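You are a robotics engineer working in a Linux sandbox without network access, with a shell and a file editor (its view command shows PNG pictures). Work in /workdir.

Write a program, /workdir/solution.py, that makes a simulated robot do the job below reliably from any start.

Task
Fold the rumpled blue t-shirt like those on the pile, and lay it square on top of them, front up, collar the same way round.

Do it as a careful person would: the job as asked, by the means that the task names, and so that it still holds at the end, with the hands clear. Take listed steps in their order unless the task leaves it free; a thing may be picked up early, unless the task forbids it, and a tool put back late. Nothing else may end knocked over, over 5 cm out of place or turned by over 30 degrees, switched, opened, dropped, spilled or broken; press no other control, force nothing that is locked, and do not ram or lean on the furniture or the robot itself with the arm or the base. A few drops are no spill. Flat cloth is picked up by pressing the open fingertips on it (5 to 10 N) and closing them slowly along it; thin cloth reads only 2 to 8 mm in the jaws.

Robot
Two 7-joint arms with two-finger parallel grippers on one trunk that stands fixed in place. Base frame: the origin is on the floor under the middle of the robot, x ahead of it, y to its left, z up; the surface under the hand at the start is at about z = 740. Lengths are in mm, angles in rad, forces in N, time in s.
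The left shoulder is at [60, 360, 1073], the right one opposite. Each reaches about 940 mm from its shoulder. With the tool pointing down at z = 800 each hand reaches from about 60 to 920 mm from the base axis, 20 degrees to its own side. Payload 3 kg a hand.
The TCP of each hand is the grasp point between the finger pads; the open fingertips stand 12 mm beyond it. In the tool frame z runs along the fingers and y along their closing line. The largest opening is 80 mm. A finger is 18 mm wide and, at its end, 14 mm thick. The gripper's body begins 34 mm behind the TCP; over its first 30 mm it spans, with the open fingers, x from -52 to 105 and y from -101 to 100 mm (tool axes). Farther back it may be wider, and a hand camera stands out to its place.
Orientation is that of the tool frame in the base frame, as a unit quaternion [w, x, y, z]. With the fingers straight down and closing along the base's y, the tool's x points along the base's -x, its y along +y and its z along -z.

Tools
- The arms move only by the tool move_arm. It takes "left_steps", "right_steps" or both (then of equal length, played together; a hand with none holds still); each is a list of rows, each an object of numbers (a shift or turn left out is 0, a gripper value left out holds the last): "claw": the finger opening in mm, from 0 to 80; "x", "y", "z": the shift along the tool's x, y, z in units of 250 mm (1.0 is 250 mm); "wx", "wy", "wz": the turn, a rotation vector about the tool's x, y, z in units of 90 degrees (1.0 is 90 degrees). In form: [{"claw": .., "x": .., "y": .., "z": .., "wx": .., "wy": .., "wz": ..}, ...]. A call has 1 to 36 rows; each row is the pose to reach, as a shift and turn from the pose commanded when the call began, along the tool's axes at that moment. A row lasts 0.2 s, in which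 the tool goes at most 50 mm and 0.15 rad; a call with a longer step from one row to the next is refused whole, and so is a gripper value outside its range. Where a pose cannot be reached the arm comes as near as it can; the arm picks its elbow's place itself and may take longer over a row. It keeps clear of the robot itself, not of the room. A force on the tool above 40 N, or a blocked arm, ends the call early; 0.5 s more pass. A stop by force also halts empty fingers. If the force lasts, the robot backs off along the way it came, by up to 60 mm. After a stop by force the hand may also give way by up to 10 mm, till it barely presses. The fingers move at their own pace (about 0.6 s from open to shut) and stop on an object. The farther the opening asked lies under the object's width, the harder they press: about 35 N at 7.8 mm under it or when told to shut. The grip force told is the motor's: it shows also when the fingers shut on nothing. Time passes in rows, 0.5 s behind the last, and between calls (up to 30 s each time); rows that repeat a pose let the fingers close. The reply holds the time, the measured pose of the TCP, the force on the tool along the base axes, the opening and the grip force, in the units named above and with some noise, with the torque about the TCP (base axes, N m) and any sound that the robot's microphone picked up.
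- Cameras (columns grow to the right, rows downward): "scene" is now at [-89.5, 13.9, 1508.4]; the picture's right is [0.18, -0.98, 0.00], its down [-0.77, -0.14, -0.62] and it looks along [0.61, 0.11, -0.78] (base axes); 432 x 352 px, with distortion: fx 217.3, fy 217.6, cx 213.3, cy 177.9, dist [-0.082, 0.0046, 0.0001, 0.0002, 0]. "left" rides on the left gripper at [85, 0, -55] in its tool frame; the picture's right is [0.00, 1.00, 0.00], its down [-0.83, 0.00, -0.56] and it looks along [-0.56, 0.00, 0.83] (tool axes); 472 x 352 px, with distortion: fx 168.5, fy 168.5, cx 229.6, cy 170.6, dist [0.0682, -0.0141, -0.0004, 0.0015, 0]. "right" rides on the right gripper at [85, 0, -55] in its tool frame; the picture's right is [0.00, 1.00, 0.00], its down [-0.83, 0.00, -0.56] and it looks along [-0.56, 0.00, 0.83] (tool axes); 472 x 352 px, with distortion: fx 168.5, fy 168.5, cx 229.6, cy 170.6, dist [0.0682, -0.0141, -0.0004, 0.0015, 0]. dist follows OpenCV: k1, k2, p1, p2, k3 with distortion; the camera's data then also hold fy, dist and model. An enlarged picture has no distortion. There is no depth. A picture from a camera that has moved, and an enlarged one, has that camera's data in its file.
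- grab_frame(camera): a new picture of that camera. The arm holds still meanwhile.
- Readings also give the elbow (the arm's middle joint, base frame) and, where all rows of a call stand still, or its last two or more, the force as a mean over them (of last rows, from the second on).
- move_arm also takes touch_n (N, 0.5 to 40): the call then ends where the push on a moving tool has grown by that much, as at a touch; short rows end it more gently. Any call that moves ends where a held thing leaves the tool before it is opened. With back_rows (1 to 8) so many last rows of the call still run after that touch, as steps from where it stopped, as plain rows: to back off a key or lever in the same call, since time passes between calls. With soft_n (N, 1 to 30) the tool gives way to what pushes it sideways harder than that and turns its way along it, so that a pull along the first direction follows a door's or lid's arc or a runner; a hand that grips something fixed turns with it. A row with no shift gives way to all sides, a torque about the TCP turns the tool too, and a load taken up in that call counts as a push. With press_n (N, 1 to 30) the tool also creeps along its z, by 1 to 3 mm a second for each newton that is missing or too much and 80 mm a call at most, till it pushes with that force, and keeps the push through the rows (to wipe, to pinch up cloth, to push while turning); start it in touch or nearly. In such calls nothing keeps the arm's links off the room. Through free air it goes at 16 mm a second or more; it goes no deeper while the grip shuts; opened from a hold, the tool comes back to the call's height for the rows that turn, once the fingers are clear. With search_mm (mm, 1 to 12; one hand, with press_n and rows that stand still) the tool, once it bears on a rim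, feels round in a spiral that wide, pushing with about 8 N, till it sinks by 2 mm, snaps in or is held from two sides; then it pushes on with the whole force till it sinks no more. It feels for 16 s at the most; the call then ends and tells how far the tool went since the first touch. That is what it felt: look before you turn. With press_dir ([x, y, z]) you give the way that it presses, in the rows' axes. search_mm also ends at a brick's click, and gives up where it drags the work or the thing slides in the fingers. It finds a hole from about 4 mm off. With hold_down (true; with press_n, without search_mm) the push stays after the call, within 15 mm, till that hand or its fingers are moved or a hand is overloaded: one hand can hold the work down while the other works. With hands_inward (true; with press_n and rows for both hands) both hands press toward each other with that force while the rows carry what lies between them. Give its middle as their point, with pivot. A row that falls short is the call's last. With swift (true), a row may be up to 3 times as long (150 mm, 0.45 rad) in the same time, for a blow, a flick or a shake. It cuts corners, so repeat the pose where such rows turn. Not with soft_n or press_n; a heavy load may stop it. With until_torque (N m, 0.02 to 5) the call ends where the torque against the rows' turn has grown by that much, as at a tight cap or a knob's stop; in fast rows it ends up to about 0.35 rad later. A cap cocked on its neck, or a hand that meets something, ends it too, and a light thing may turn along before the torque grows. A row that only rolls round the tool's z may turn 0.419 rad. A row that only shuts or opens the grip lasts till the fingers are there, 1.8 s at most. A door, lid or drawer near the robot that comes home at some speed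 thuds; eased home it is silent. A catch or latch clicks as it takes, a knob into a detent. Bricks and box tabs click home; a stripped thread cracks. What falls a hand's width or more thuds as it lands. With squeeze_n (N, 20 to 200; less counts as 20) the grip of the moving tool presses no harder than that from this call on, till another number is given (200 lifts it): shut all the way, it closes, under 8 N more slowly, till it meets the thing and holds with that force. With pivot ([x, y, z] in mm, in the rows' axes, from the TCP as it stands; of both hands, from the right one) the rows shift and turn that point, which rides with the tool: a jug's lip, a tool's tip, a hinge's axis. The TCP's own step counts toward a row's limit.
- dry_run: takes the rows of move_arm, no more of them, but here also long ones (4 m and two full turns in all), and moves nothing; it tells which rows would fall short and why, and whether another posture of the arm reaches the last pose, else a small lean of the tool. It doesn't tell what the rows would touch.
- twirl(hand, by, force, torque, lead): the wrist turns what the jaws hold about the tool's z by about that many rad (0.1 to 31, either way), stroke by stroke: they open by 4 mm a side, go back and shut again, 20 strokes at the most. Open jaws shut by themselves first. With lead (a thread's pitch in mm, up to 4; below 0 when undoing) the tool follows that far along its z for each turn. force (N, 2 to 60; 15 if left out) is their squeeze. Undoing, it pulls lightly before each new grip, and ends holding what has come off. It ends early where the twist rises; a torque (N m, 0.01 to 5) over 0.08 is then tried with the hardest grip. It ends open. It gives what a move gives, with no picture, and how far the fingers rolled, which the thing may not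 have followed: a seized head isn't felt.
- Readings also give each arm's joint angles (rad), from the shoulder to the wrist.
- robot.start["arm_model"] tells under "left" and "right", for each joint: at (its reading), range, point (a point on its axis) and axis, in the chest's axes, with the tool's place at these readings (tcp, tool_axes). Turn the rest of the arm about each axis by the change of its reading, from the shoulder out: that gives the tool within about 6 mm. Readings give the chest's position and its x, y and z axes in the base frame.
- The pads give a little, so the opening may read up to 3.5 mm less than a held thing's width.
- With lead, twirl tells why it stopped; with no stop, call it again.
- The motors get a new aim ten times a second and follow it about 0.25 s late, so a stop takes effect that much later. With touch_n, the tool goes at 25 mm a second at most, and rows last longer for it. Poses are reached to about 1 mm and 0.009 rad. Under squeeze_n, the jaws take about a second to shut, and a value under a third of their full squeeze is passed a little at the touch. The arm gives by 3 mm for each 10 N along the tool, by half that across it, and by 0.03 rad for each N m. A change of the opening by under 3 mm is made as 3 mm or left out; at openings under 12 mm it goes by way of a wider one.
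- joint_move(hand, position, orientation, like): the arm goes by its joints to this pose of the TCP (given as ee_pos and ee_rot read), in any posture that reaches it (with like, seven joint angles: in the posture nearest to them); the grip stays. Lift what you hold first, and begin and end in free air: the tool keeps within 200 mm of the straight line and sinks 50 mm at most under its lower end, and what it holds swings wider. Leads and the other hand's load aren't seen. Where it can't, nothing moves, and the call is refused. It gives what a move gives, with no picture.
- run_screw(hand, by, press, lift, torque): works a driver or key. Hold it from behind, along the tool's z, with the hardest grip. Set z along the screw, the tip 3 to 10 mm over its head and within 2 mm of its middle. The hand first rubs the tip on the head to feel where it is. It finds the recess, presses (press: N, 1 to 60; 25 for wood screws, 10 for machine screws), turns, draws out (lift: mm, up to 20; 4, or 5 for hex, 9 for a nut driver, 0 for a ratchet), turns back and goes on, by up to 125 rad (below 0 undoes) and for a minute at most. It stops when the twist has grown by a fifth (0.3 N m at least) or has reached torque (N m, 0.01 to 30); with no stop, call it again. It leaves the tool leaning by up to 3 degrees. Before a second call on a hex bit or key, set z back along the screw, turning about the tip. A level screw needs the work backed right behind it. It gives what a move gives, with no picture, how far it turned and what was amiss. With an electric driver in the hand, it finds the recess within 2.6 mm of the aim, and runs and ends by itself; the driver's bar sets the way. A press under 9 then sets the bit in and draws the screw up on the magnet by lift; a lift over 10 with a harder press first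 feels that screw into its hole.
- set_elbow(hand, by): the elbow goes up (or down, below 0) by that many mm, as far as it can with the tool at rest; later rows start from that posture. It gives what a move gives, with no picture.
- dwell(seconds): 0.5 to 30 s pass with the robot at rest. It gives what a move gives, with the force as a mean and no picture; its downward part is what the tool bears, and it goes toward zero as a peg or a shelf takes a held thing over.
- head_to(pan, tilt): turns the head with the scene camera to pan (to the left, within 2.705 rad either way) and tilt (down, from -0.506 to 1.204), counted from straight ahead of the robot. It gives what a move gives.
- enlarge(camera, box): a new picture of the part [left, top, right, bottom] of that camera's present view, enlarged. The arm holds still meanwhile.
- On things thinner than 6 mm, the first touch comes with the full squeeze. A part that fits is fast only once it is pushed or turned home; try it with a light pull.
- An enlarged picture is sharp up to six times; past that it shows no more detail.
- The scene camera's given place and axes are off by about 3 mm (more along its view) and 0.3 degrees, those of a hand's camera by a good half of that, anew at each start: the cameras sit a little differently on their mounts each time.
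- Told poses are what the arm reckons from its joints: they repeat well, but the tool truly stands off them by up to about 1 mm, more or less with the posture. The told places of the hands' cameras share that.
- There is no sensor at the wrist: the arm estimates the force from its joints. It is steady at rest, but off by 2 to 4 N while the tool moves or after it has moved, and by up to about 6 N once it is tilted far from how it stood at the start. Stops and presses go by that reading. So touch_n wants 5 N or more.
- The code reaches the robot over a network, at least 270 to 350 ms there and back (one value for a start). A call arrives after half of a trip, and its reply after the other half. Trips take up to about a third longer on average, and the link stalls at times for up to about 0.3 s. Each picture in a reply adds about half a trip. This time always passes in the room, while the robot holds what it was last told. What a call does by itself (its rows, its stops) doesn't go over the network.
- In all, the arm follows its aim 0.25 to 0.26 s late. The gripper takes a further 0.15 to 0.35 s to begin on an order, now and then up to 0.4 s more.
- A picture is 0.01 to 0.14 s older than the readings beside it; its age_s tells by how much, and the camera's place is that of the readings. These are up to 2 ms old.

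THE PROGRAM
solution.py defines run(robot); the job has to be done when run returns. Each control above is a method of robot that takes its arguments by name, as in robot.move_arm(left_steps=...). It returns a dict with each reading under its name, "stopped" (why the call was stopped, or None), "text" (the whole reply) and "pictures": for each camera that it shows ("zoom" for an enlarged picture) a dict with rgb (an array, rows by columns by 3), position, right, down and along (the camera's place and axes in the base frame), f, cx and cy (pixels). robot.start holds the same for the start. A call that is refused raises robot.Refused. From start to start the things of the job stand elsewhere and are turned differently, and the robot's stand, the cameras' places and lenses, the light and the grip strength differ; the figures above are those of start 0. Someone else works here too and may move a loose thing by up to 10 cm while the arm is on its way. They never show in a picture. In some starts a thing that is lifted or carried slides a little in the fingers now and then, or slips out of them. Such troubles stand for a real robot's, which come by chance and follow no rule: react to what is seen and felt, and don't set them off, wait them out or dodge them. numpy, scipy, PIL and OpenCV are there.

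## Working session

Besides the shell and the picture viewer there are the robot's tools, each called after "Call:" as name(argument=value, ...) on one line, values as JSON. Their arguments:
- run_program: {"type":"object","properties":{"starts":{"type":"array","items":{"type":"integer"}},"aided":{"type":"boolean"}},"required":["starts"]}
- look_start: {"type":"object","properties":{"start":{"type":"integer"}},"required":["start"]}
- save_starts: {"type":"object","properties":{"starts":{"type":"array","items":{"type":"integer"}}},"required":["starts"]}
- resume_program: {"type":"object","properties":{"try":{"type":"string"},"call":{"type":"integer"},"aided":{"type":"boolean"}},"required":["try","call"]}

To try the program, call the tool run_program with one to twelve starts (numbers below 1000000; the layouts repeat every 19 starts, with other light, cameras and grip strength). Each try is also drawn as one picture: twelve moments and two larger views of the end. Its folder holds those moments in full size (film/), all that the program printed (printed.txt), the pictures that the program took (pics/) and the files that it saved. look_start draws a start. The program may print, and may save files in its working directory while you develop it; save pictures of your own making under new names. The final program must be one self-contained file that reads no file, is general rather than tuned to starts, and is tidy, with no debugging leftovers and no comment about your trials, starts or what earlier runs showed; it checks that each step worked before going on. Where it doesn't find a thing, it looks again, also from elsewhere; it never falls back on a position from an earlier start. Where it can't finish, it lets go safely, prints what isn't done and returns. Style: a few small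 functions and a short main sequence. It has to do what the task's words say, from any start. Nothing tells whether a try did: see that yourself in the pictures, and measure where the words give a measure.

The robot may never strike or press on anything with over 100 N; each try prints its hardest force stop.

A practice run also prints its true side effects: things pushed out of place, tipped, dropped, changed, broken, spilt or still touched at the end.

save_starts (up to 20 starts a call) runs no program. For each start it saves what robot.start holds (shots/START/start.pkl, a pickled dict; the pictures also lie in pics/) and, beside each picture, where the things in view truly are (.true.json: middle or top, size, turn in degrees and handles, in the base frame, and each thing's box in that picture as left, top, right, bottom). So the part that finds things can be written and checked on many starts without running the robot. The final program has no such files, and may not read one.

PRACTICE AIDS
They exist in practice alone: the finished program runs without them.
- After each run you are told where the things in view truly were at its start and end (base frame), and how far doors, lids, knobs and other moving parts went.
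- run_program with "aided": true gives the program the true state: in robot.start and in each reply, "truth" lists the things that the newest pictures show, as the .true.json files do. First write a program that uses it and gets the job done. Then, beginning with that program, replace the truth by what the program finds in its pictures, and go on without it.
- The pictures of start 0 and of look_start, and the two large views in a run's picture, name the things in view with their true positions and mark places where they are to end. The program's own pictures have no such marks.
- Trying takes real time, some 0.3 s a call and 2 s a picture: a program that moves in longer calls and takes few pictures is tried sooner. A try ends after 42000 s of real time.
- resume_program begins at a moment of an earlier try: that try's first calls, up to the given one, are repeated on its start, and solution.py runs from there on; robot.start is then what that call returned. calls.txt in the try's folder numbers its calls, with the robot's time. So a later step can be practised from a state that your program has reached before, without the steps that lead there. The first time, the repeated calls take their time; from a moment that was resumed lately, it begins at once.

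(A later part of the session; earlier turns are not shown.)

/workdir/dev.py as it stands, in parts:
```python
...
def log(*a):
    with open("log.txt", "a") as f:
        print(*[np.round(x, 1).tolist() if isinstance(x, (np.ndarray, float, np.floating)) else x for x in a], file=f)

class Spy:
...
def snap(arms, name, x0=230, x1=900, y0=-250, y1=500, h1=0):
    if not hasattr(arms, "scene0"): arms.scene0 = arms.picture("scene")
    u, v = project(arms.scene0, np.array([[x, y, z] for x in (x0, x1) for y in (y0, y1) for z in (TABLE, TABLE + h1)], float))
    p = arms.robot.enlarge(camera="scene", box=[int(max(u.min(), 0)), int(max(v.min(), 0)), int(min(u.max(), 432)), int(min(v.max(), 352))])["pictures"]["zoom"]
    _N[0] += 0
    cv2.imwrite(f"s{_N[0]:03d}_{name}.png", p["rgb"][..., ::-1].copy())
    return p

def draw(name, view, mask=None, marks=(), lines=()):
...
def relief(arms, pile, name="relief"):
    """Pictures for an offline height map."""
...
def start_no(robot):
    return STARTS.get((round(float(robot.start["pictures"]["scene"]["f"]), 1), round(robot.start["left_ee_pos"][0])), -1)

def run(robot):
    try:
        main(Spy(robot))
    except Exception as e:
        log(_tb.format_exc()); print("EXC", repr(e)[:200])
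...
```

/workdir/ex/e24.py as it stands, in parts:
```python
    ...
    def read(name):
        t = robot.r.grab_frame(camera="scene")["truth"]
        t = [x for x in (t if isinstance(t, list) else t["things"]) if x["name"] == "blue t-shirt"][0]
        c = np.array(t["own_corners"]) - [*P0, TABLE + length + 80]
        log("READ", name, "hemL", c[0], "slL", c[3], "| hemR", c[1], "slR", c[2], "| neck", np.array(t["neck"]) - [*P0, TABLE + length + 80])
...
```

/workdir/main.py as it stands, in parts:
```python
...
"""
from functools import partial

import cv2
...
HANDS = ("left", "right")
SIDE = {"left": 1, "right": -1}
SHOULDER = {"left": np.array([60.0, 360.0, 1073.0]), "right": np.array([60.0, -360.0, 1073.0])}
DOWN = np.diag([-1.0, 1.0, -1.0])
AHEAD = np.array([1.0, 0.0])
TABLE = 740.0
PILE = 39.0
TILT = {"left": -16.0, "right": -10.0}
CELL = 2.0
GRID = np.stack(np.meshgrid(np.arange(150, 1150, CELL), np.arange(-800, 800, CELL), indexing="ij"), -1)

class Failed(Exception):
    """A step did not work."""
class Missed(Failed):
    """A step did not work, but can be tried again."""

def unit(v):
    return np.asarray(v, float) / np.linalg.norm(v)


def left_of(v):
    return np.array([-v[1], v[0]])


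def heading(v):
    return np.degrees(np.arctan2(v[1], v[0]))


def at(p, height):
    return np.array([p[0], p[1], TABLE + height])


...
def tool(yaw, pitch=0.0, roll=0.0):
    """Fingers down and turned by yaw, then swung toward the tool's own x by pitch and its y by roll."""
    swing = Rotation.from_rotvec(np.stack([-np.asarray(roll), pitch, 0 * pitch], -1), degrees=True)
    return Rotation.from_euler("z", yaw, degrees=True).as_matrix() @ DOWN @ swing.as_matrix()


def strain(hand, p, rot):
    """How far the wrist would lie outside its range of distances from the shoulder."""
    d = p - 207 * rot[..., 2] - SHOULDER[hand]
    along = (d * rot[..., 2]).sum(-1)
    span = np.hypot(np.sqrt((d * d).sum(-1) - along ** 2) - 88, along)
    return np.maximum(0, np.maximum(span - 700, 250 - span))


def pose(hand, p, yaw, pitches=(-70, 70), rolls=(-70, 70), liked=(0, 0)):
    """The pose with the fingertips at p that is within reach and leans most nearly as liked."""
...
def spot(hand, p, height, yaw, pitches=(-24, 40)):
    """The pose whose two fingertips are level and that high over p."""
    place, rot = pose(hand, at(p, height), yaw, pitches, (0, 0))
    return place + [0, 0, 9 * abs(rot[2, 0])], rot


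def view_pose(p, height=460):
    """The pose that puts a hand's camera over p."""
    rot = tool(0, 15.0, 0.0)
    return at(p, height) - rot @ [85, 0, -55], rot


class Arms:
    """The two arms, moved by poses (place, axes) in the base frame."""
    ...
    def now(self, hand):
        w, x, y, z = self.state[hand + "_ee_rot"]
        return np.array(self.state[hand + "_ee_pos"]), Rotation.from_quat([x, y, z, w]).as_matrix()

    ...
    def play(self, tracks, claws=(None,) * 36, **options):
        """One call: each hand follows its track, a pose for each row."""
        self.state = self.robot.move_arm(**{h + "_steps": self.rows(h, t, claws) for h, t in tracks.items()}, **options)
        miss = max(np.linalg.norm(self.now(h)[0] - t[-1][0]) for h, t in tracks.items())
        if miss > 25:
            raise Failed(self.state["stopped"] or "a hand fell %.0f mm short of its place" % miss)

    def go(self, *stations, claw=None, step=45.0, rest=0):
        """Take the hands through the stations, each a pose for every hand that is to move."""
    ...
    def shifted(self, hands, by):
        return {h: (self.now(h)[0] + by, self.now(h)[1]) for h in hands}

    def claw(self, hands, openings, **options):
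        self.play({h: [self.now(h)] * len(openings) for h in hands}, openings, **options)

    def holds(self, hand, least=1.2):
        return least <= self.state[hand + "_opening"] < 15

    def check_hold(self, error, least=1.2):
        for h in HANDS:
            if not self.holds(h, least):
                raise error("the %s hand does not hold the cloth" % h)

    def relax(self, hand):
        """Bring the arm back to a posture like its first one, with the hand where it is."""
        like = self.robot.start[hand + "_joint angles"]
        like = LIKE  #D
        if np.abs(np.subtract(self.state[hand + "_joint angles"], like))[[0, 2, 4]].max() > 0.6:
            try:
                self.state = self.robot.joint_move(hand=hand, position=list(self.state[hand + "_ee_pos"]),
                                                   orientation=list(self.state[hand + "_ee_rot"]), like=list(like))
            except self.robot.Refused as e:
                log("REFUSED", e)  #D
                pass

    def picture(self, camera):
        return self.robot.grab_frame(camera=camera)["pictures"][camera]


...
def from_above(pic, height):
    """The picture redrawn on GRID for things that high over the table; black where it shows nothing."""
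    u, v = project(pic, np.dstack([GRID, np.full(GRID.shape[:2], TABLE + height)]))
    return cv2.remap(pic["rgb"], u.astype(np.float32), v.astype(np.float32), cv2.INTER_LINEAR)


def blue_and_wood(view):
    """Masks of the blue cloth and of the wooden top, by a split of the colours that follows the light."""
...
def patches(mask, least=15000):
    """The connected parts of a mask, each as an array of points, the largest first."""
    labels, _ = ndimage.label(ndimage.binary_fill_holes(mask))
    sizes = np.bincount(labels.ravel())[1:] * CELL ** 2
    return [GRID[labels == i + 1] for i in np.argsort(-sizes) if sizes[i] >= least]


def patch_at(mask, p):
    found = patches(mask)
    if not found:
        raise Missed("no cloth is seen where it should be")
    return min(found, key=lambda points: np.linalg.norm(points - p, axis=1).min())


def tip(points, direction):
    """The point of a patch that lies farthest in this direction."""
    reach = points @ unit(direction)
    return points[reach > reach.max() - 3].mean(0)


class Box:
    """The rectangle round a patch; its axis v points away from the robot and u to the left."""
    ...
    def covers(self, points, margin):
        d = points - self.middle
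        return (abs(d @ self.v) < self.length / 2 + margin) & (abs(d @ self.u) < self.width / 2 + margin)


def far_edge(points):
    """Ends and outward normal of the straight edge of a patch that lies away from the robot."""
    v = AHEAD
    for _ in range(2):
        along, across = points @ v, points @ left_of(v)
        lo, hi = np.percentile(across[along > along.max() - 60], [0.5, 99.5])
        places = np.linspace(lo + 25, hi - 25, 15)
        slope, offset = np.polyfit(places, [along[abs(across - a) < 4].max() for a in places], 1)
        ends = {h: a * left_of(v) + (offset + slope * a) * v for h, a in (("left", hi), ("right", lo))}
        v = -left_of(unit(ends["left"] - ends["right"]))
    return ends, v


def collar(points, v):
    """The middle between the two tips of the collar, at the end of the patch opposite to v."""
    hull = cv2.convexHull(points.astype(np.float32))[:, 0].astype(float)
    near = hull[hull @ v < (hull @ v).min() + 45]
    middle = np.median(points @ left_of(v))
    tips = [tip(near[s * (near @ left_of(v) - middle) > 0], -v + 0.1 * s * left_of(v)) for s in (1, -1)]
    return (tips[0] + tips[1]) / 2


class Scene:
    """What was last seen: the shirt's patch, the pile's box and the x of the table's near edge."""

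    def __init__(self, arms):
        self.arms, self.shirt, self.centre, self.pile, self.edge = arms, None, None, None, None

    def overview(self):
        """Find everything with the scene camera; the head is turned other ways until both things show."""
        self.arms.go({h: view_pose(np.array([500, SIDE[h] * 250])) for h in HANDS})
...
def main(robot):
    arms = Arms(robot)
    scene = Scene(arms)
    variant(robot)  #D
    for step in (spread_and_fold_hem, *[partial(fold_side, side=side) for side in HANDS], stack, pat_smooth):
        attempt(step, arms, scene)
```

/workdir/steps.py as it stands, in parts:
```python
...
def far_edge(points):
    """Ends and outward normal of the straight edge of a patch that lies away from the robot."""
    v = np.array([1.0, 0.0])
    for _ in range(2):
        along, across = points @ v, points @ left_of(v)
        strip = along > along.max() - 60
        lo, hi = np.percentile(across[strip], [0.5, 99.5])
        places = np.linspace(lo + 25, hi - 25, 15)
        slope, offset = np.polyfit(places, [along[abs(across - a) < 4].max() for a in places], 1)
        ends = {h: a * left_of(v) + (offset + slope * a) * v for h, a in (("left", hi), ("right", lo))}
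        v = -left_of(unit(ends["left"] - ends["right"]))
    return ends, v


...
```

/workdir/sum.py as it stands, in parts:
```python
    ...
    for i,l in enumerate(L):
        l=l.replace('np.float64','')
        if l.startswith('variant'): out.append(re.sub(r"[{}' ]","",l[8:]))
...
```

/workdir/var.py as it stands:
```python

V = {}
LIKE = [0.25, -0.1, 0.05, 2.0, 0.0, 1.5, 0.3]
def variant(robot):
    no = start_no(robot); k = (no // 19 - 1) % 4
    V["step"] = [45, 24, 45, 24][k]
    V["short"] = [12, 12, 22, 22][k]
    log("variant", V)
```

```bash
cd /workdir && grep -h "^pile\|^overview\|^edge\|^left length\|^right length\|^hem" runs/029*/log.txt runs/028*/log.txt | sed 's/np.float64//g' | sort | cut -c1-170 | awk '{k=$1; c[k]++; if (c[k]<=24) print}'
```

```text
edge 244.0 neck 20.0
edge 248.0 neck 16.0
edge 248.0 neck 24.0
edge 248.0 neck 24.0
edge 248.0 neck 24.0
edge 248.0 neck 34.0
edge 248.0 neck 34.0
edge 248.0 neck 54.0
edge 248.0 neck 54.0
edge 250.0 neck 26.0
edge 250.0 neck 36.0
edge 250.0 neck 40.0
edge 250.0 neck 48.0
edge 252.0 neck 40.0
edge 252.0 neck 48.0
edge 254.0 neck 32.0
edge 254.0 neck 36.0
edge 254.0 neck 48.0
edge 254.0 neck 62.0
edge 256.0 neck 52.0
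edge 296.0 neck 22.0
edge 298.0 neck 22.0
edge 348.0 neck 34.0
hem 422.1 1.5
hem 422.8 3.3
hem 423.7 6.1
hem 423.9 2.3
hem 424.9 7.3
hem 425.2 2.2
hem 425.3 2.1
hem 425.3 4.5
hem 426.0 5.5
hem 426.2 9.1
hem 426.6 4.7
hem 427.2 -3.3
hem 427.3 2.8
hem 427.3 3.4
hem 427.4 1.7
hem 428.1 -2.5
hem 428.2 1.6
hem 428.3 -2.7
hem 428.4 -3.6
hem 428.4 3.1
hem 428.7 -2.7
hem 428.8 2.6
hem 429.2 5.8
hem 431.2 2.5
left length 366.2 v 0.3 neck [297.5, 140.5] ends [(241.88588630553883), (-248.05717901581508)] out [297.0, 297.0]
left length 368.3 v 0.3 neck [292.5, 52.0] ends [(238.54890033367116), (-249.5015369426228)] out [295.5, 298.5]
left length 370.4 v -0.2 neck [278.0, 157.0] ends [(232.0813017873293), (-255.9630635831923)] out [289.4, 302.7]
left length 370.6 v -1.4 neck [300.2, 158.8] ends [(236.77307571790706), (-254.65457937320124)] out [287.7, 302.8]
left length 372.0 v 0.9 neck [301.5, 40.5] ends [(236.05206688257914), (-143.5071895691816)] out [287.9, 154.6]
left length 373.3 v -1.0 neck [292.3, 154.3] ends [(237.65500005979987), (-250.42966708898996)] out [289.5, 296.7]
left length 373.6 v -0.3 neck [285.0, 39.5] ends [(238.51052800780585), (-245.52643593742096)] out [287.2, 320.8]
left length 373.7 v 0.4 neck [283.0, 146.0] ends [(228.05000390207823), (-138.13025736421798)] out [287.2, 147.6]
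left length 375.2 v -1.0 neck [287.0, 46.5] ends [(241.7474961635184), (-141.03426774807528)] out [297.6, 147.8]
left length 375.6 v 0.5 neck [291.5, 47.7] ends [(239.30249043941052), (-130.6955965118728)] out [289.5, 141.7]
left length 376.7 v -0.6 neck [282.0, 35.0] ends [(246.54885410916222), (-137.44043802777563)] out [302.4, 149.0]
left length 377.1 v 0.7 neck [304.0, 51.5] ends [(232.38269175370579), (-257.59714520114613)] out [291.2, 310.8]
left length 377.7 v -0.2 neck [271.0, 46.0] ends [(241.00391019150547), (-135.0282470630142)] out [298.4, 145.4]
left length 377.9 v -0.1 neck [259.0, 36.0] ends [(244.45308755442267), (-241.56315866428116)] out [294.2, 303.8]
left length 378.2 v 0.8 neck [272.0, 49.0] ends [(234.32872435745296), (-139.4698091311366)] out [291.4, 148.1]
left length 379.6 v 0.5 neck [378.0, 107.5] ends [(231.53472685789148), (-132.79755050669732)] out [287.4, 141.6]
left length 379.8 v 1.6 neck [265.0, 51.0] ends [(226.99254841006442), (-140.5791220024823)] out [314.9, 145.4]
left length 380.1 v 0.1 neck [273.0, 55.0] ends [(236.39682791405184), (-251.6619744328744)] out [290.8, 309.2]
left length 380.1 v 1.0 neck [322.0, 60.0] ends [(224.35992784519738), (-135.6628990718169)] out [289.7, 144.5]
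left length 380.6 v 0.3 neck [270.0, 39.5] ends [(240.73048185862947), (-245.2636966000322)] out [289.9, 306.2]
left length 380.8 v 1.0 neck [284.0, 46.0] ends [(232.4056123472457), (-254.0109143254394)] out [290.0, 327.0]
left length 381.5 v -0.5 neck [317.0, 49.0] ends [(237.70524911142888), (-140.40732350094814)] out [286.1, 145.4]
left length 381.6 v -0.4 neck [280.0, 49.5] ends [(242.70718247384454), (-248.09709808710167)] out [293.4, 300.8]
overview None [424.0, 41.2] [483.0, -441.0] 366.0 306.0 250.0
overview None [426.0, 133.5] [480.0, -342.0] 368.0 304.0 248.0
overview None [428.0, -46.5] [491.0, -497.0] 378.0 314.0 256.0
overview None [428.0, 132.2] [480.0, -342.0] 368.0 304.0 248.0
overview None [428.0, 135.9] [483.0, -340.0] 370.0 304.0 252.0
overview None [428.0, 43.3] [489.0, -444.0] 374.0 308.0 250.0
overview None [428.0, 43.6] [485.5, -441.8] 371.4 310.0 250.0
overview None [430.0, 45.4] [486.0, -439.0] 368.0 306.0 254.0
overview None [432.0, 138.4] [486.6, -339.9] 373.7 306.2 248.0
overview None [432.0, 41.6] [478.0, -440.0] 368.0 308.0 244.0
overview None [434.0, 156.6] [489.0, -349.0] 374.0 306.0 254.0
overview None [438.0, 67.8] [482.0, -447.0] 372.0 310.0 248.0
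overview None [440.0, -9.6] [483.0, -493.0] 370.0 310.0 248.0
overview None [444.0, 2.4] [479.0, -492.0] 366.0 308.0 248.0
overview None [444.0, 3.0] [482.0, -495.0] 372.0 310.0 248.0
overview None [444.0, 42.7] [484.5, -434.1] 366.0 305.9 252.0
overview None [448.0, 7.9] [484.0, -488.0] 368.0 308.0 252.0
overview None [450.0, 2.4] [486.0, -496.0] 372.0 312.0 250.0
overview None [450.0, 25.5] [484.0, -438.0] 372.0 308.0 254.0
overview None [452.0, 11.0] [490.0, -486.0] 372.0 308.0 254.0
overview None [464.0, -22.7] [478.0, -490.0] 368.0 308.0 248.0
overview None [498.0, -23.5] [526.0, -490.0] 368.0 308.0 296.0
overview None [498.0, 42.0] [532.0, -441.0] 368.0 306.0 298.0
overview None [564.0, 83.4] [586.0, -384.0] 368.0 304.0 348.0
pile [464.6, -487.0] 1.5 359.6 285.6
pile [465.0, -438.2] 1.0 359.8 285.6
pile [465.9, -332.7] 1.3 357.4 284.1
pile [466.0, -337.0] 1.0 357.6 283.1
pile [466.6, -434.1] 1.0 360.4 285.3
pile [467.3, -434.1] 1.5 361.9 287.6
pile [468.3, -434.7] 1.1 357.0 282.8
pile [468.5, -484.8] 1.0 356.7 282.9
pile [468.9, -484.7] 1.4 358.9 284.5
pile [469.2, -486.2] 1.0 359.3 285.5
pile [469.6, -484.8] 0.4 359.7 284.4
pile [470.0, -335.6] 1.5 356.6 282.8
pile [470.0, -485.1] 1.1 357.5 283.5
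pile [470.3, -486.7] 1.0 357.1 282.7
pile [470.4, -334.9] 0.9 356.9 282.5
pile [470.6, -434.8] 0.5 353.9 280.4
pile [470.9, -435.0] 1.3 359.2 284.6
pile [471.2, -334.7] 1.3 358.4 284.3
pile [471.8, -485.6] 1.5 360.9 286.8
pile [514.3, -484.3] 1.1 360.9 286.0
pile [518.1, -435.2] 1.0 357.5 283.3
pile [571.1, -386.0] 1.0 359.6 285.0
right length 365.3 v 0.5 neck [298.0, 138.0] ends [(134.84947069243796), (-243.26293485746413)] out [147.3, 295.0]
right length 369.1 v -2.7 neck [301.8, 163.8] ends [(138.97653834983944), (-249.54279251547564)] out [147.8, 305.9]
right length 370.0 v -0.1 neck [301.5, 31.0] ends [(253.62867831598666), (-230.31943632407274)] out [299.2, 282.8]
right length 370.2 v -0.6 neck [292.5, 54.0] ends [(145.7631037891317), (-244.4418673182109)] out [151.3, 299.0]
right length 372.9 v -1.4 neck [286.0, 38.0] ends [(146.87252608331875), (-234.48923852151637)] out [152.5, 316.9]
right length 373.3 v -0.8 neck [278.0, 157.0] ends [(141.48541753530307), (-250.48581524089474)] out [148.5, 301.6]
right length 373.9 v -0.1 neck [291.2, 50.8] ends [(239.6655526843095), (-252.29620140976218)] out [287.3, 308.7]
right length 373.9 v -0.2 neck [282.0, 145.0] ends [(234.3173215787197), (-253.6720165347443)] out [289.5, 302.6]
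right length 375.1 v -1.0 neck [282.0, 36.0] ends [(248.19084400464706), (-235.80892165126824)] out [302.2, 297.9]
right length 376.4 v -2.1 neck [293.0, 147.0] ends [(151.54644837135822), (-233.23633903837754)] out [158.4, 287.5]
right length 376.5 v -0.9 neck [287.0, 47.5] ends [(244.05348515566305), (-240.2787521204914)] out [294.6, 301.6]
right length 376.9 v -0.4 neck [270.0, 45.5] ends [(246.73132758237128), (-246.99746731760567)] out [299.4, 304.7]
right length 377.3 v 0.8 neck [265.0, 52.0] ends [(232.88172488121634), (-254.72911461416976)] out [316.0, 303.6]
right length 378.1 v -0.1 neck [270.0, 40.0] ends [(146.6772890068985), (-241.25266605503205)] out [150.6, 305.8]
right length 378.1 v 0.1 neck [272.0, 50.0] ends [(239.20249956708355), (-252.7876892364926)] out [291.7, 306.3]
right length 378.3 v 0.1 neck [322.0, 61.0] ends [(230.14630686624704), (-255.8812610219518)] out [290.7, 311.3]
right length 378.3 v 0.2 neck [261.0, 40.0] ends [(131.00742447049888), (-239.14689316517644)] out [141.8, 308.4]
right length 378.3 v 0.2 neck [378.0, 109.0] ends [(234.10866573870086), (-251.93248418201955)] out [286.7, 307.3]
right length 378.5 v 0.8 neck [305.0, 49.5] ends [(147.7960371547004), (-252.58742301884934)] out [155.8, 309.1]
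right length 380.1 v -0.5 neck [274.0, 56.0] ends [(136.8583701062671), (-249.11196048647648)] out [145.4, 309.0]
right length 381.2 v -0.7 neck [316.0, 47.0] ends [(241.16952685057407), (-244.66242325417028)] out [288.6, 303.6]
right length 381.4 v -0.5 neck [281.0, 50.5] ends [(138.308789040863), (-243.7970437173591)] out [143.7, 301.5]
```

```bash
cd /workdir && cp main.py ex/main_029.py && python3 - <<'EOF'
s=open('main.py').read()
def rep(a,b,n=1):
    global s
    assert s.count(a)>=1,a
    if n==1: assert s.count(a)==1,a
    s=s.replace(a,b)
rep('''DOWN = np.diag([-1.0, 1.0, -1.0])
AHEAD = np.array([1.0, 0.0])
TABLE = 740.0
PILE = 39.0
TILT = {"left": -16.0, "right": -10.0}
CELL = 2.0
''','''EASY_POSTURE = [0.25, -0.1, 0.05, 2.0, 0.0, 1.5, 0.3]
DOWN = np.diag([-1.0, 1.0, -1.0])
TABLE = 740.0
PILE = 39.0  # height of the pile over the table
TILT = {"left": -16.0, "right": -10.0}  # keeps the two grippers apart while they hold the packet
CELL = 2.0
''')
rep('''        """Bring the arm back to a posture like its first one, with the hand where it is."""
        like = self.robot.start[hand + "_joint angles"]
        like = LIKE  #D
        if np.abs(np.subtract(self.state[hand + "_joint angles"], like))[[0, 2, 4]].max() > 0.6:
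            try:
                self.state = self.robot.joint_move(hand=hand, position=list(self.state[hand + "_ee_pos"]),
                                                   orientation=list(self.state[hand + "_ee_rot"]), like=list(like))
            except self.robot.Refused as e:
                log("REFUSED", e)  #D
                pass
''','''        """Untwist the arm where that is possible, with the hand where it is."""
        if np.abs(np.subtract(self.state[hand + "_joint angles"], EASY_POSTURE))[[0, 2, 4]].max() > 0.6:
            with suppress(self.robot.Refused):
                self.state = self.robot.joint_move(hand=hand, position=list(self.state[hand + "_ee_pos"]),
                                                   orientation=list(self.state[hand + "_ee_rot"]), like=EASY_POSTURE)
''')
rep('from functools import partial\n','from contextlib import suppress\nfrom functools import partial\n')
rep('    v = AHEAD\n','    v = np.array([1.0, 0.0])\n')
rep('''    hull = cv2.convexHull(points.astype(np.float32))[:, 0].astype(float)
    near = hull[hull @ v < (hull @ v).min() + 45]
    middle = np.median(points @ left_of(v))
    tips = [tip(near[s * (near @ left_of(v) - middle) > 0], -v + 0.1 * s * left_of(v)) for s in (1, -1)]
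    return (tips[0] + tips[1]) / 2
''','''    return np.mean([tip(points, -v + 0.12 * s * left_of(v)) for s in (1, -1)], axis=0)
''')
open('main.py','w').write(s)
EOF
sed -n 20,40p runs/029_start20/log.txt | cut -c1-220
```

```text
#18 move_arm t=40.6/461 l[519,334,1125] F-0.2 o35.2 q[-0.1,-0.1,0.1,2.0,0.0,1.5,0.0] r[521,-65,1125] F0.3 o34.9 q[0.4,0.1,0.1,1.8,0.1,1.5,0.5]
   truth {centre: [478, 146, 746], corners: [[391, 449, 747], [376, -147, 751], [639, -103, 749], [634, 393, 749]], top_z: 772, own_corners: [[407, 380, 746], [382, -95, 751], [377, -111, 754], [396, 414, 756]], lies_ope
left length 370.4 v -0.2 neck [278.0, 157.0] ends [np.float64(232.0813017873293), np.float64(-255.9630635831923)] out [289.4, 302.7]
#21 move_arm t=44.5/464 l[627,378,901] F-1.4 o35.2 q[-0.1,0.3,0.1,2.2,-0.0,0.7,-0.0] r[389,94,954] F2.0 o34.9 q[0.6,0.1,0.3,2.4,-0.2,0.3,0.2]
#22 move_arm t=47.4/466 l[626,378,862] F-0.2 o42.3 q[-0.1,0.4,0.1,2.2,-0.0,0.6,-0.0] r[396,425,865] F0.9 o41.9 q[1.1,1.1,0.2,0.9,-0.4,0.7,0.5]
wrong left 0 0 6164 12260
wrong right 0 0 7632 10756
#25 move_arm t=50.5/476 l[627,378,763] F0.0 o42.3 q[-0.1,0.6,0.0,2.1,-0.1,0.4,0.0] r[396,424,766] F1.1 o41.9 q[1.1,1.3,0.1,0.8,-0.4,0.6,0.5]
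#26 move_arm t=53.6/535 l[627,376,757] F6.6 o4.0 q[-0.1,0.6,0.0,2.1,-0.0,0.4,0.0] r[398,427,759] F5.6 o2.9 q[1.1,1.4,0.1,0.7,-0.4,0.6,0.5]
#27 move_arm t=55.3/568 l[626,377,765] F-1.0 o3.9 q[-0.1,0.6,0.0,2.1,-0.1,0.4,0.0] r[398,427,768] F-0.1 o2.9 q[1.1,1.4,0.1,0.8,-0.4,0.6,0.5]
#28 move_arm t=59.9/654 l[624,251,775] F2.4 o3.9 q[0.1,0.6,0.1,2.1,-0.1,0.5,0.2] r[392,183,776] F1.3 o2.9 q[1.5,0.8,-0.5,1.7,0.0,0.8,2.0]
#29 move_arm t=61.8/690 l[624,251,774] F2.7 o34.8 q[0.1,0.6,0.1,2.1,-0.1,0.5,0.2] r[392,183,776] F1.3 o34.8 q[1.5,0.8,-0.5,1.7,0.0,0.8,2.0]
#30 move_arm t=63.3/721 l[624,252,834] F-0.4 o34.9 q[0.1,0.4,0.1,2.1,-0.1,0.6,0.2] r[378,198,832] F0.1 o34.8 q[1.6,0.8,-0.6,1.7,0.1,0.9,2.0]
#31 move_arm t=65.6/727 l[623,362,956] F-0.8 o34.9 q[-0.0,0.2,0.0,2.1,-0.0,0.8,-0.0] r[378,89,954] F-0.3 o34.8 q[1.4,0.2,-0.5,2.2,0.1,0.8,0.9]
#32 move_arm t=68.3/729 l[519,333,1124] F-0.7 o34.9 q[-0.0,-0.1,0.1,2.0,0.0,1.5,0.0] r[520,-66,1125] F0.7 o34.8 q[1.1,0.1,-0.6,1.8,0.2,1.5,0.5]
#33 joint_move t=70.7/730 l[520,334,1124] F0.3 o34.9 q[-0.0,-0.1,0.1,2.0,0.0,1.5,0.0] r[520,-66,1125] F-1.6 o34.8 q[0.5,0.1,0.1,1.8,0.1,1.5,0.5]
   truth {centre: [479, 120, 749], corners: [[309, 297, 749], [376, -147, 752], [641, -100, 750], [646, 286, 755]], top_z: 783, own_corners: [[412, 234, 765], [382, -94, 750], [377, -111, 754], [393, 177, 760]], lies_ope
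right length 373.3 v -0.8 neck [278.0, 157.0] ends [np.float64(141.48541753530307), np.float64(-250.48581524089474)] out [148.5, 301.6]
#36 move_arm t=75.3/734 l[376,220,954] F0.1 o34.9 q[0.4,-0.5,0.1,3.0,0.6,0.4,-0.9] r[624,-88,902] F1.4 o34.8 q[0.4,0.4,0.0,1.9,-0.0,0.8,0.5]
#37 move_arm t=78.4/736 l[384,-131,864] F1.3 o41.9 q[0.9,0.4,0.1,2.3,-0.4,0.1,0.4] r[624,-89,863] F1.8 o41.9 q[0.4,0.5,0.0,1.9,-0.0,0.7,0.5]
wrong right 0 0 6412 10588
```

```bash
cd /workdir && python3 relief.py 029 3 0.75 | cut -c1-160
```

```text
20 far-21 near+12 L+9 R-5 | h 21 sd 6.4 max 35 steep 8% | L 146 147 150 149 149 146 102 | R 135 136 135 135 133 135 112
22 far-11 near-4 L+3 R-8 | h 23 sd 6.7 max 35 steep 6% | L 134 140 143 146 144 138 119 | R 132 132 135 133 135 132 121
24 far-14 near+5 L+8 R-1 | h 25 sd 6.6 max 36 steep 6% | L 136 143 148 149 151 146 113 | R 137 140 142 142 137 130 113
39 far-17 near-1 L+20 R-1 | h 23 sd 7.3 max 36 steep 7% | L 149 155 158 157 161 161 146 | R 140 140 134 127 127 122  92
41 far-3 near-9 L+8 R+3 | h 25 sd 7.4 max 36 steep 6% | L 121 133 140 149 149 139 133 | R 130 137 142 145 146 143 133
58 far-7 near-7 L+7 R-7 | h 24 sd 6.1 max 36 steep 8% | L 129 140 146 149 149 147 134 | R 120 136 135 135 132 132 123
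60 far+0 near-0 L-5 R+7 | h 25 sd 7.4 max 38 steep 9% | L 129 137 137 132 134 137 125 | R 135 144 150 148 147 145 139
77 far-7 near+7 L+0 R+8 | h 24 sd 5.6 max 35 steep 9% | L 124 136 137 137 142 142 115 | R 139 143 146 148 148 143 128
79 far-9 near+4 L-1 R-2 | h 26 sd 8.6 max 41 steep 6% | L 130 135 139 141 142 136 118 | R 138 138 140 138 141 132 123
81 far-12 near-6 L+7 R+5 | h 25 sd 7.8 max 42 steep 14% | L 131 141 144 144 147 138 107 | R 141 145 148 144 145 145 127
```

View /workdir/tmp/relief.png

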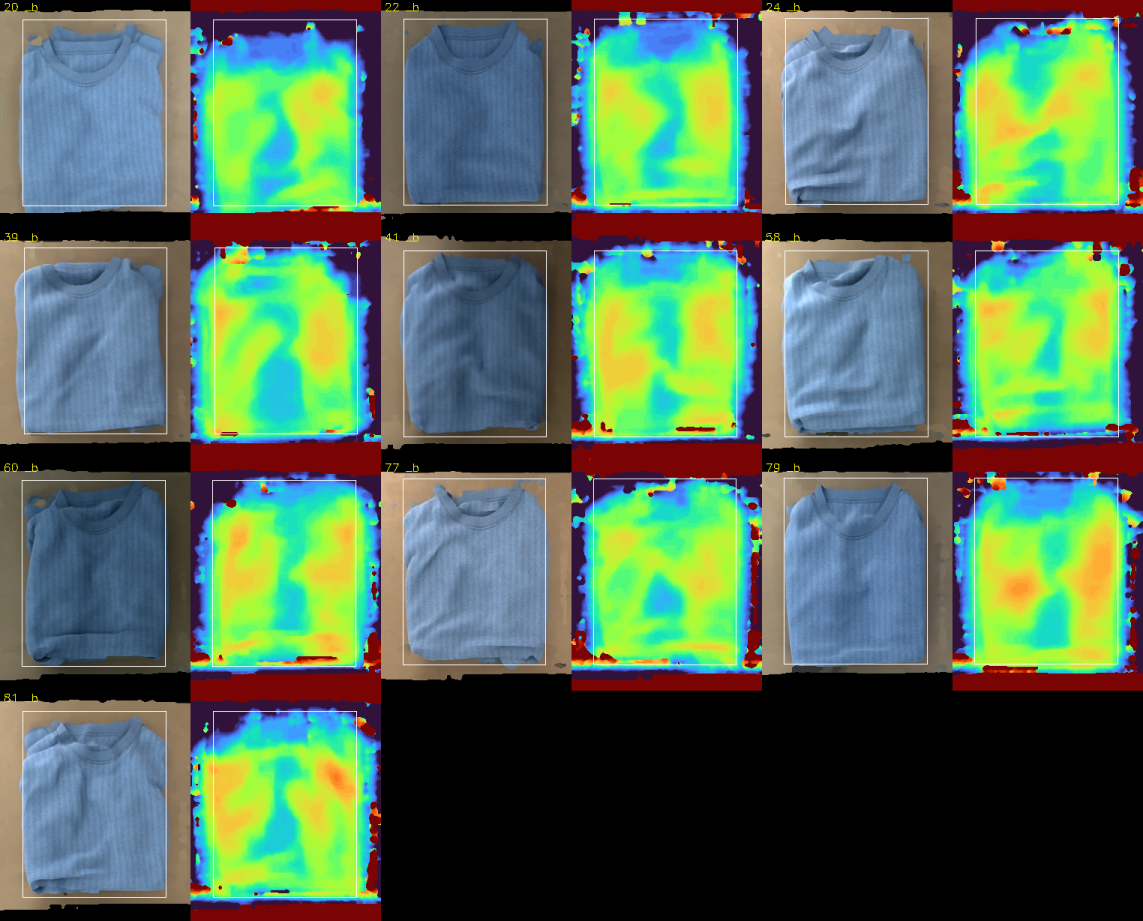

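```bash
cd /workdir && python3 - <<'EOF'
s=open('main.py').read()
def rep(a,b):
    global s
    assert s.count(a)==1,a
    s=s.replace(a,b)
i=s.index('class Scene:')
s=s[:i]+'''def require(condition, otherwise, error=Failed):
    if not condition:
        raise error(otherwise)


class Scene:
    """What was last seen: the shirt's patch, the pile's box and the x of the table's near edge."""

    def __init__(self, arms):
        self.arms, self.shirt, self.centre, self.pile, self.edge = arms, None, None, None, None

    def overview(self):
        """Find everything with the scene camera; the head is turned other ways until both things show."""
        self.arms.go({h: view_pose(np.array([500, SIDE[h] * 250])) for h in HANDS})
        for turn in (None, (0, 0.9), (-0.4, 0.9), (0.4, 0.9), (0, 0.65)):
            if turn:
                self.arms.state = self.arms.robot.head_to(pan=turn[0], tilt=turn[1])
            blue, wood = blue_and_wood(from_above(self.arms.picture("scene"), 10))
            found, tops = patches(blue), patches(ndimage.binary_opening(wood, iterations=4))
            boxes = [box for box in map(Box, found[1:]) if 300 < box.length < 460 and 230 < box.width < 370]
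            if boxes and tops:
                self.shirt, self.pile, top = found[0], boxes[0], tops[0]
                self.centre = np.array([self.shirt[:, 0].min() + 150, self.shirt[:, 1].mean()])
                self.edge = np.median([top[top[:, 1] == y, 0].min() for y in np.unique(top[:, 1]) if abs(y - self.centre[1]) < 200])
                log("overview", turn, self.centre, self.pile.middle, self.pile.length, self.pile.width, self.edge)  #D
                return
        raise Failed("the shirt and the pile are not both to be seen")

    def survey(self):
        """See the shirt closely, each half with the hand above it; follow it if it lies elsewhere."""
        for height in (460, 460, 520):
            self.arms.go({h: view_pose(self.centre + [0, SIDE[h] * 200], height) for h in HANDS}, rest=1)
            for h in HANDS:
                self.arms.relax(h)
            views = [from_above(self.arms.picture(h), 10) for h in HANDS]
            mask = np.where(GRID[..., 1] > self.centre[1], *[blue_and_wood(view)[0] for view in views])
            self.view = np.where((GRID[..., 1] > self.centre[1])[..., None], *views); self.mask = mask  #D
            self.shirt = patch_at(mask & ~self.pile.covers(GRID, 8), self.centre)
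            if self.shirt is not None:
                centre = np.array([self.shirt[:, 0].min() + 160, self.shirt[:, 1].mean()])
                if (abs(centre - self.centre) < (45, 90)).all():
                    return
                log("RECENTRE", self.centre, centre)  #D
                self.centre = centre
        raise Failed("the shirt is not to be found on the table")

    def look_at_pile(self, height):
        """The box round the pile and what lies on it, seen from straight above."""
        for aside in ([-20, 0], [-60, 60]):
            self.arms.go({"right": view_pose(self.pile.middle + aside)}, rest=1)
            view = from_above(self.arms.picture("right"), height)  #D
            draw("pile", view, blue_and_wood(view)[0])  #D
            found = patch_at(blue_and_wood(view)[0], self.pile.middle)  #D
            #R found = patch_at(blue_and_wood(from_above(self.arms.picture("right"), height))[0], self.pile.middle)
            if found is not None:
                return Box(found)
        raise Failed("the pile is not to be seen")

    def check_unmoved(self, places):
        """With the hands over their places, see that the shirt still lies there as surveyed."""
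        known = np.zeros(GRID.shape[:2], bool)
        known[tuple(np.round((self.shirt - GRID[0, 0]) / CELL).astype(int).T)] = True
        inside, outside = ndimage.binary_erosion(known, iterations=8), ~ndimage.binary_dilation(known, iterations=10)
        for h, p in places.items():
            blue, wood = blue_and_wood(from_above(self.arms.picture(h), 8))
            near = (np.linalg.norm(GRID - p, axis=-1) < 90) & ~self.pile.covers(GRID, 30)
            log("wrong", h, (near & inside & wood).sum() * 4, (near & outside & blue).sum() * 4)  #D
            require((near & (inside & wood | outside & blue)).sum() * CELL ** 2 < 900, "the shirt has moved", Missed)


# ---------------------------------------------------------------- handling cloth

def lift_off(arms):
    """Ease the fingertips straight up off the table."""
    for _ in range(3):
        arms.play({h: [arms.shifted([h], [0, 0, z])[h] for z in (1, 3, 6, 12)] for h in HANDS})
        if not arms.state["stopped"]:
            return


def pinch(arms, scene, grips, opening, thick):
    """Press the open fingertips on the cloth and shut them; grips holds (place, yaw, pitch bounds) by hand."""
    above = [{h: spot(h, p, z, yaw, pitch) for h, (p, yaw, pitch) in grips.items()} for z in (110, 50, thick + 5)]
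    arms.go(above[0], claw=opening, rest=1)
    scene.check_unmoved({h: grip[0] for h, grip in grips.items()})
    arms.go(*above[1:], step=25)
    arms.claw(HANDS, [opening] * 4 + [0, 0], press_n=7)
    if arms.state["stopped"]:
        arms.claw(HANDS, [0] * 3)
    lift_off(arms)
    arms.check_hold(Missed)


def clamp(arms, scene, pins, v):
    """Take all layers of an edge: one finger pins the cloth, the other comes along the table against v."""
    def closing(height, opening, pitch):
        station = {}
        for h in HANDS:
            roll = min(np.degrees(np.arcsin(8 / (opening + 14))), 18)
            rot = tool(heading(v) - SIDE[h] * 90, pitch[h], -SIDE[h] * roll)
            station[h] = at(pins[h], height) + SIDE[h] * opening / 2 * rot[:, 1] - 12 * rot[:, 2], rot
        return station

    pitch = {h: min(np.arange(TILT[h], -19, -2), key=lambda a: strain(h, *closing(8, 8, dict.fromkeys(HANDS, a))[h])) for h in HANDS}
    arms.go(closing(120, 62, pitch), claw=62, rest=1)
    scene.check_unmoved(pins)
    arms.go(closing(55, 62, pitch), closing(13, 62, pitch), step=25)
    openings = [62] * 5 + [56, 50, 44, 37, 31, 25, 19, 12, 6, 0, 0, 0]
    arms.play({h: [closing(13, max(o, 8), pitch)[h] for o in openings] for h in HANDS}, openings, press_n=9)
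    if max(arms.state[h + "_opening"] for h in HANDS) > 12:
        arms.claw(HANDS, [0] * 3)
    lift_off(arms)
    arms.check_hold(Missed, 5.5)


def let_go(arms, scene):
    """Open the fingers, draw them out of the cloth, raise each hand on its own side and look at the shirt."""
    arms.claw(HANDS, [35] * 2)
    arms.go({h: (arms.now(h)[0] - 60 * arms.now(h)[1][:, 2], arms.now(h)[1]) for h in HANDS}, step=30)
    arms.go({h: pose(h, at((arms.now(h)[0][0], scene.centre[1] + SIDE[h] * 200), 200), 0) for h in HANDS})
    scene.survey()


# ---------------------------------------------------------------- the steps

def spread_and_fold_hem(arms, scene, extra):
    """Hang the shirt by its hem, lay it out on its front with the collar near, and fold the hem back."""
    edge, pile = scene.edge, scene.pile
    corners = {h: tip(scene.shirt, (-1, SIDE[h])) for h in HANDS}
    draw("start", scene.view, scene.mask, corners.values())  #D
    u = unit(corners["left"] - corners["right"])
    v, hem = -left_of(u), (corners["left"] + corners["right"]) / 2
    log("hem", np.linalg.norm(corners["left"] - corners["right"]), heading(v))  #D
    pinch(arms, scene, {h: (corners[h] + (11 + extra) * unit(v - SIDE[h] * u), heading(v) + SIDE[h] * 45, (-24, 40)) for h in HANDS}, 40, 3)
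    beside_pile = pile.middle[1] + pile.width / 2 + 325
    lane = max(beside_pile, min(beside_pile + 30, 390 - edge * 0.85, 145), 40)

    def held(x, z, y=lane):
        return {h: pose(h, at((x, y + SIDE[h] * 225), z), SIDE[h] * 45, (-60, 60), (-60, 60)) for h in HANDS}

    arms.go(arms.shifted(HANDS, [20, 0, 40]))
    arms.check_hold(Missed)
    arms.go(held(hem[0] + 150, 290, (hem[1] + lane) / 2), held(hem[0] + 120, 680), held(edge - 25, 680), rest=2)
    scene.centre = np.array([edge + 200, lane])
    arms.check_hold(Failed)
    arms.go(held(edge - 15, 548), held(edge + 285, 408), held(edge + 530, 250))
    arms.check_hold(Failed)
    laid = blue_and_wood(from_above(arms.picture("scene"), 3))[0] & (GRID[..., 0] > edge - 10) & (abs(GRID[..., 1] - lane) < 120)
    laid = patch_at(laid, (edge + 120, lane))
    require(laid is not None, "the collar is not to be seen on the table")
    neck = laid[:, 0].min()
    log("edge", edge, "neck", neck - edge, "lane", lane)  #D
    arms.go(held(edge + 420, 258), held(neck + 250, 168), held(neck + 132, 48), held(neck + 116, 13), step=35)
    scene.centre = np.array([neck + 170, lane])
    let_go(arms, scene)
    ends, v = far_edge(scene.shirt)
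    require(abs(np.ptp(scene.shirt @ v) - pile.length) < 50 and np.linalg.norm(ends["left"] - ends["right"]) > 1.3 * pile.width,
            "the shirt does not lie flat with its hem folded")


def fold_side(arms, scene, extra, side):
    """Fold one side and its sleeve onto the shirt's back."""
    shirt = scene.shirt
    ends, v = far_edge(shirt)
    s, other = SIDE[side], HANDS[side == "left"]
    out = s * left_of(v)
    line = collar(shirt, v) + 141 * out
    log(side, "length", np.ptp(shirt @ v), "v", heading(v), "neck", collar(shirt, v), "ends", np.array([(ends[h] - collar(shirt, v)) @ left_of(v) for h in HANDS]), "out", np.array([((shirt - collar(shirt, v)) @ left_of(v) * k).max() for k in (1, -1)]))  #D
    sleeve = tip(shirt, out - 0.3 * v)
    cuff = sleeve - (14 + extra) * unit(out - 0.7 * v)
    while scene.pile.covers(cuff, 38) or strain(other, *spot(other, cuff, 3, heading(v) + s * 50, (-24, -20))) > 12:
        cuff += 3 * unit(-out - 0.4 * v)
    grips = {side: (ends[side] - (10 + extra) * out - 18 * v, 0, (-24, 40)), other: (cuff, s * 50, (-24, -20))}
    log("cuff", np.linalg.norm(cuff - sleeve))  #D
    draw("side", scene.view, scene.mask, [g[0] for g in grips.values()] + [sleeve], [(line - 400 * v, line + 400 * v)])  #D

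    def swung(angle):
        station = {}
        for h, (p, yaw, pitches) in grips.items():
            radius, part = (p - line) @ out, angle / np.pi
            place = p - out * (radius - (radius - (35 if h == side else 16) * part) * np.cos(angle)) - 3 * part * v
            station[h] = spot(h, place, 3 + 0.8 * radius * np.sin(angle) + 18 * part, heading(v) + yaw * np.cos(angle), pitches)
        return station

    aside = spot(other, np.array([sleeve[0], line[1] - s * 200]), 200, heading(v) + s * 50, (-24, -20))
    arms.go({side: spot(side, grips[side][0], 150, heading(v)), other: aside})
    pinch(arms, scene, {h: (p, heading(v) + yaw, pitches) for h, (p, yaw, pitches) in grips.items()}, 42, 6)
    if V.get("miss") and not extra: raise Missed("test")  #D
    arms.go(*map(swung, np.linspace(0, np.pi, 9)[1:]))
    arms.check_hold(Failed)
    let_go(arms, scene)
    require(((scene.shirt - line) @ out).max() < 45, "the %s side still sticks out" % side)


def stack(arms, scene, extra):
    """Lift the packet by its folded end, set its collar on the pile and lay it down toward the robot."""
    shirt = scene.shirt
    ends, v = far_edge(shirt)
    draw("package", scene.view, scene.mask, ends.values()); b = Box(shirt); log("package", b.length, b.width, np.linalg.norm(ends["left"] - ends["right"]), "edges", [[round(s * (s * (shirt - collar(shirt, v)) @ left_of(v))[abs((shirt - collar(shirt, v)) @ v - a) < 4].max()) for a in (70, 130, 200, 270, 330)] for s in (1, -1)])  #D
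    scene.pile = scene.look_at_pile(28)
    log("pile", scene.pile.middle, heading(scene.pile.v), scene.pile.length, scene.pile.width)  #D
    pins = {h: ends[h] - SIDE[h] * 42 * left_of(v) - (40 + extra) * v for h in HANDS}
    grip, half = (pins["left"] + pins["right"]) / 2, np.linalg.norm(pins["left"] - pins["right"]) / 2 + 3
    length = (grip - collar(shirt, v)) @ v
    skew = (collar(shirt, v) - grip) @ left_of(v)  #D

    def held(p, z, v, lean=0, rolls=(-70, 70)):
        return {h: pose(h, at(p + SIDE[h] * half * left_of(v), z), heading(v) - SIDE[h] * 90, (-70, TILT[h]), rolls, (TILT[h], SIDE[h] * lean)) for h in HANDS}

    clamp(arms, scene, pins, v)
    lift = held(grip - 15 * v, 70, v, -20), held(grip - 110 * v, 250, v, -10), held(np.array([520, grip[1] - 40]), length + 90, v)
    pile, v, hang = scene.pile, scene.pile.v, PILE + length + 20
    far, near = pile.middle + 169 * v + 1 * pile.u, pile.middle - 133 * v + 3 * pile.u
    while strain("left", *held(far, hang, v)["left"]) > 16:
        far += 2 * unit(SHOULDER["left"][:2] - far)
    log("length", length, "skew", skew, "far", far - pile.middle)  #D
    arms.go(*lift, rest=1); arms.picture("scene")  #D
    arms.go(held(far - 70 * v, hang + 40, v, 10))  #D
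    #R arms.go(*lift, held(far - 70 * v, hang + 40, v, 10))
    arms.go(held(far, hang + 12, v, 20), step=25, rest=2)
    arms.check_hold(Failed)
    arms.picture("scene"); arms.picture("left"); arms.picture("right"); snap(arms, "hover", far[0] - 100, far[0] + 60, far[1] - 200, far[1] + 200, 400)  #D
    path = [(far + (near - far) * x / 300, hang - (hang - PILE - 22) * z / 330) for x, z in ((15, 17), (57, 57), (150, 150), (215, 222), (262, 295), (280, 326), (300, 330))]
    arms.go(*[held(p, z, v, 20) for p, z in path[:3]], *[held(p, z, v, 0, (0, 0)) for p, z in path[3:]], step=25)
    arms.check_hold(Failed)
    arms.claw(HANDS, [24] * 2)
    arms.go(*[held(near - x * v, PILE + 21, v, 0, (0, 0)) for x in (6, 50)], step=12)
    arms.go(held(near - 50 * v, PILE + 70, v, 0, (0, 0)), held(near + 50 * v, PILE + 150, v), held(near + 130 * v, 340, v))
    arms.go({"left": view_pose(np.array([450, 250])), "right": view_pose(pile.middle)})
    require(overhang(pile, scene.look_at_pile(45)) < 60, "the shirt did not come to lie on the pile")


def overhang(pile, whole):
    """How far the outline of the pile with the shirt on it passes that of the pile before."""
    d = whole.middle - pile.middle
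    log("done", d, whole.length, whole.width)  #D
    return max(abs(d @ pile.v) + (whole.length - pile.length) / 2, abs(d @ pile.u) + (whole.width - pile.width) / 2)


def pat_smooth(arms, scene, extra):
    """Pat down the wave at the folded end and the bulges over the sleeves, then nudge the sides flush."""
    pile = scene.pile
    folded_end = [(-118, 0), (-118, 88), (-118, -88), (-160, -88), (-160, 88)]
    for a, b in folded_end + [(a, 82) for a in range(-70, 120, 45)] + [(a, -82) for a in range(110, -80, -45)]:
        over, close, down = [{"right": spot("right", pile.middle + a * pile.v + b * pile.u, PILE + z, heading(pile.v))} for z in (57, 20, 12)]
        arms.go(over, over, close, down, down, over, claw=33, step=48)
    for s in (1, -1):
        def beside(a, gap, height=1):
            place = pile.middle + a * pile.v + s * (pile.width / 2 + 9 + gap) * pile.u
            return {"right": spot("right", place, PILE + height, heading(pile.v) + 90, (8 * s, 40))}

        arms.go(beside(-120 * s, 45, 110), claw=26)
        arms.go(*[beside(a * s, gap) for a in (-120, -40, 40, 120) for gap in (45, 20, 0, 0, 45)], beside(120 * s, 45, 110))
    over = overhang(pile, scene.look_at_pile(45))
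    snap(arms, "done", pile.middle[0] - 220, pile.middle[0] + 220, pile.middle[1] - 180, pile.middle[1] + 180, 60)  #D
    relief(arms, pile, "relief_b")  #D
    require(over < 30, "the shirt stands %.0f mm over the pile's edge" % over)


def attempt(step, arms, scene):
    """Do a step; after a miss it looks anew and takes a little more cloth."""
    for extra in (0, 4, 8):
        try:
            return step(arms, scene, extra)
        except Missed as miss:
            log("MISSED", miss)  #D
            reason = miss
            let_go(arms, scene)
    raise reason


def give_up(arms, scene):
    """Set down on the table whatever is held, then open and raise the hands."""
    holding = [h for h in HANDS if arms.holds(h)]
    with suppress(Failed, arms.robot.Refused):
        if holding and min(arms.now(h)[0][2] for h in holding) > TABLE + 100:
            for height in (450, 40):
                arms.go({h: pose(h, at(scene.centre + [100, SIDE[h] * 160], height), 0) for h in HANDS})
    with suppress(Failed, arms.robot.Refused):
        arms.claw(HANDS, [35] * 2)
        arms.go({h: (arms.now(h)[0] + [0, 0, max(TABLE + 200 - arms.now(h)[0][2], 0)], arms.now(h)[1]) for h in HANDS})


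def run(robot):
    arms = Arms(robot)
    scene = Scene(arms)
    variant(robot)  #D
    to_do = [("lay the shirt out and fold its hem", spread_and_fold_hem),
             ("fold its left side", partial(fold_side, side="left")),
             ("fold its right side", partial(fold_side, side="right")),
             ("lay it on the pile", stack),
             ("make it smooth and square", pat_smooth)]
    try:
        scene.overview()
        scene.survey()
        while to_do:
            attempt(to_do[0][1], arms, scene)
            to_do.pop(0)
        print("The shirt lies folded on the pile.")
    except (Failed, robot.Refused) as reason:
        log(_tb.format_exc())  #D
        give_up(arms, scene)
        print("Not done: %s. Stopped because %s." % ("; ".join(name for name, _ in to_do), reason))
'''
rep('''def patch_at(mask, p):
    found = patches(mask)
    if not found:
        raise Missed("no cloth is seen where it should be")
    return min(found, key=lambda points: np.linalg.norm(points - p, axis=1).min())
''','''def patch_at(mask, p):
    """The patch nearest to p, or None."""
    return min(patches(mask), key=lambda points: np.linalg.norm(points - p, axis=1).min(), default=None)
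''')
rep('''def require(condition, otherwise, error=Failed):
    if not condition:
        raise error(otherwise)


class Scene:''','class Scene:')
rep('''def unit(v):''','''def require(condition, otherwise, error=Failed):
    if not condition:
        raise error(otherwise)


def unit(v):''')
rep('''        if miss > 25:
            raise Failed(self.state["stopped"] or "a hand fell %.0f mm short of its place" % miss)
''','''        require(miss < 25, self.state["stopped"] or "a hand fell %.0f mm short of its place" % miss)
''')
rep('''            if not self.holds(h, least):
                raise error("the %s hand does not hold the cloth" % h)
''','''            require(self.holds(h, least), "the %s hand does not hold the cloth" % h, error)
''')
rep('''        slope, offset = np.polyfit(places, [along[abs(across - a) < 4].max() for a in places], 1)
''','''        slope, offset = np.polyfit(places, [along[abs(across - a) < 4].max() for a in places], 1)
''')
open('main.py','w').write(s)
d=open('dev.py').read()
d=d.replace('''def run(robot):
    try:
        main(Spy(robot))''','''_run = run
def run(robot):
    try:
        _run(Spy(robot))''')
open('dev.py','w').write(d)
open('var.py','w').write('''
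V = {}
def variant(robot):
    no = start_no(robot)
    V["miss"] = no in (1, 2)
    log("variant", V)
''')
open('fin.py','w').write('''import re
out=[]
for l in open('/workdir/main.py').read().split('\\n'):
    if l.rstrip().endswith('#D'): continue
    out.append(l.replace('#R ',''))
open('/workdir/solution.py','w').write('\\n'.join(out))
''')
EOF
python3 fin.py && python3 -m py_compile solution.py && python3 -m pyflakes solution.py; wc solution.py; grep -n "log(\|draw(\|V\[" solution.py; grep -h "o[0-9.]* q" runs/029*/log.txt | head -0; cat runs/029_start20/calls.txt | head -30
```

```text
  506  3393 24499 solution.py
1 2.4 s move_arm
2 2.8 s grab_frame
3 5.9 s move_arm
4 6.3 s grab_frame
5 7.0 s grab_frame
6 9.9 s move_arm
7 10.3 s grab_frame
8 10.9 s grab_frame
9 13.1 s move_arm
10 16.2 s move_arm
11 18.0 s move_arm
12 23.3 s move_arm
13 28.6 s move_arm
14 29.0 s grab_frame
15 33.3 s move_arm
16 36.1 s move_arm
17 37.7 s move_arm
18 40.6 s move_arm
19 41.0 s grab_frame
20 41.6 s grab_frame
21 44.5 s move_arm
22 47.4 s move_arm
23 47.8 s grab_frame
24 48.4 s grab_frame
25 50.5 s move_arm
26 53.6 s move_arm
27 55.3 s move_arm
28 59.9 s move_arm
29 61.8 s move_arm
30 63.3 s move_arm
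python3.13: No module named pyflakes
```

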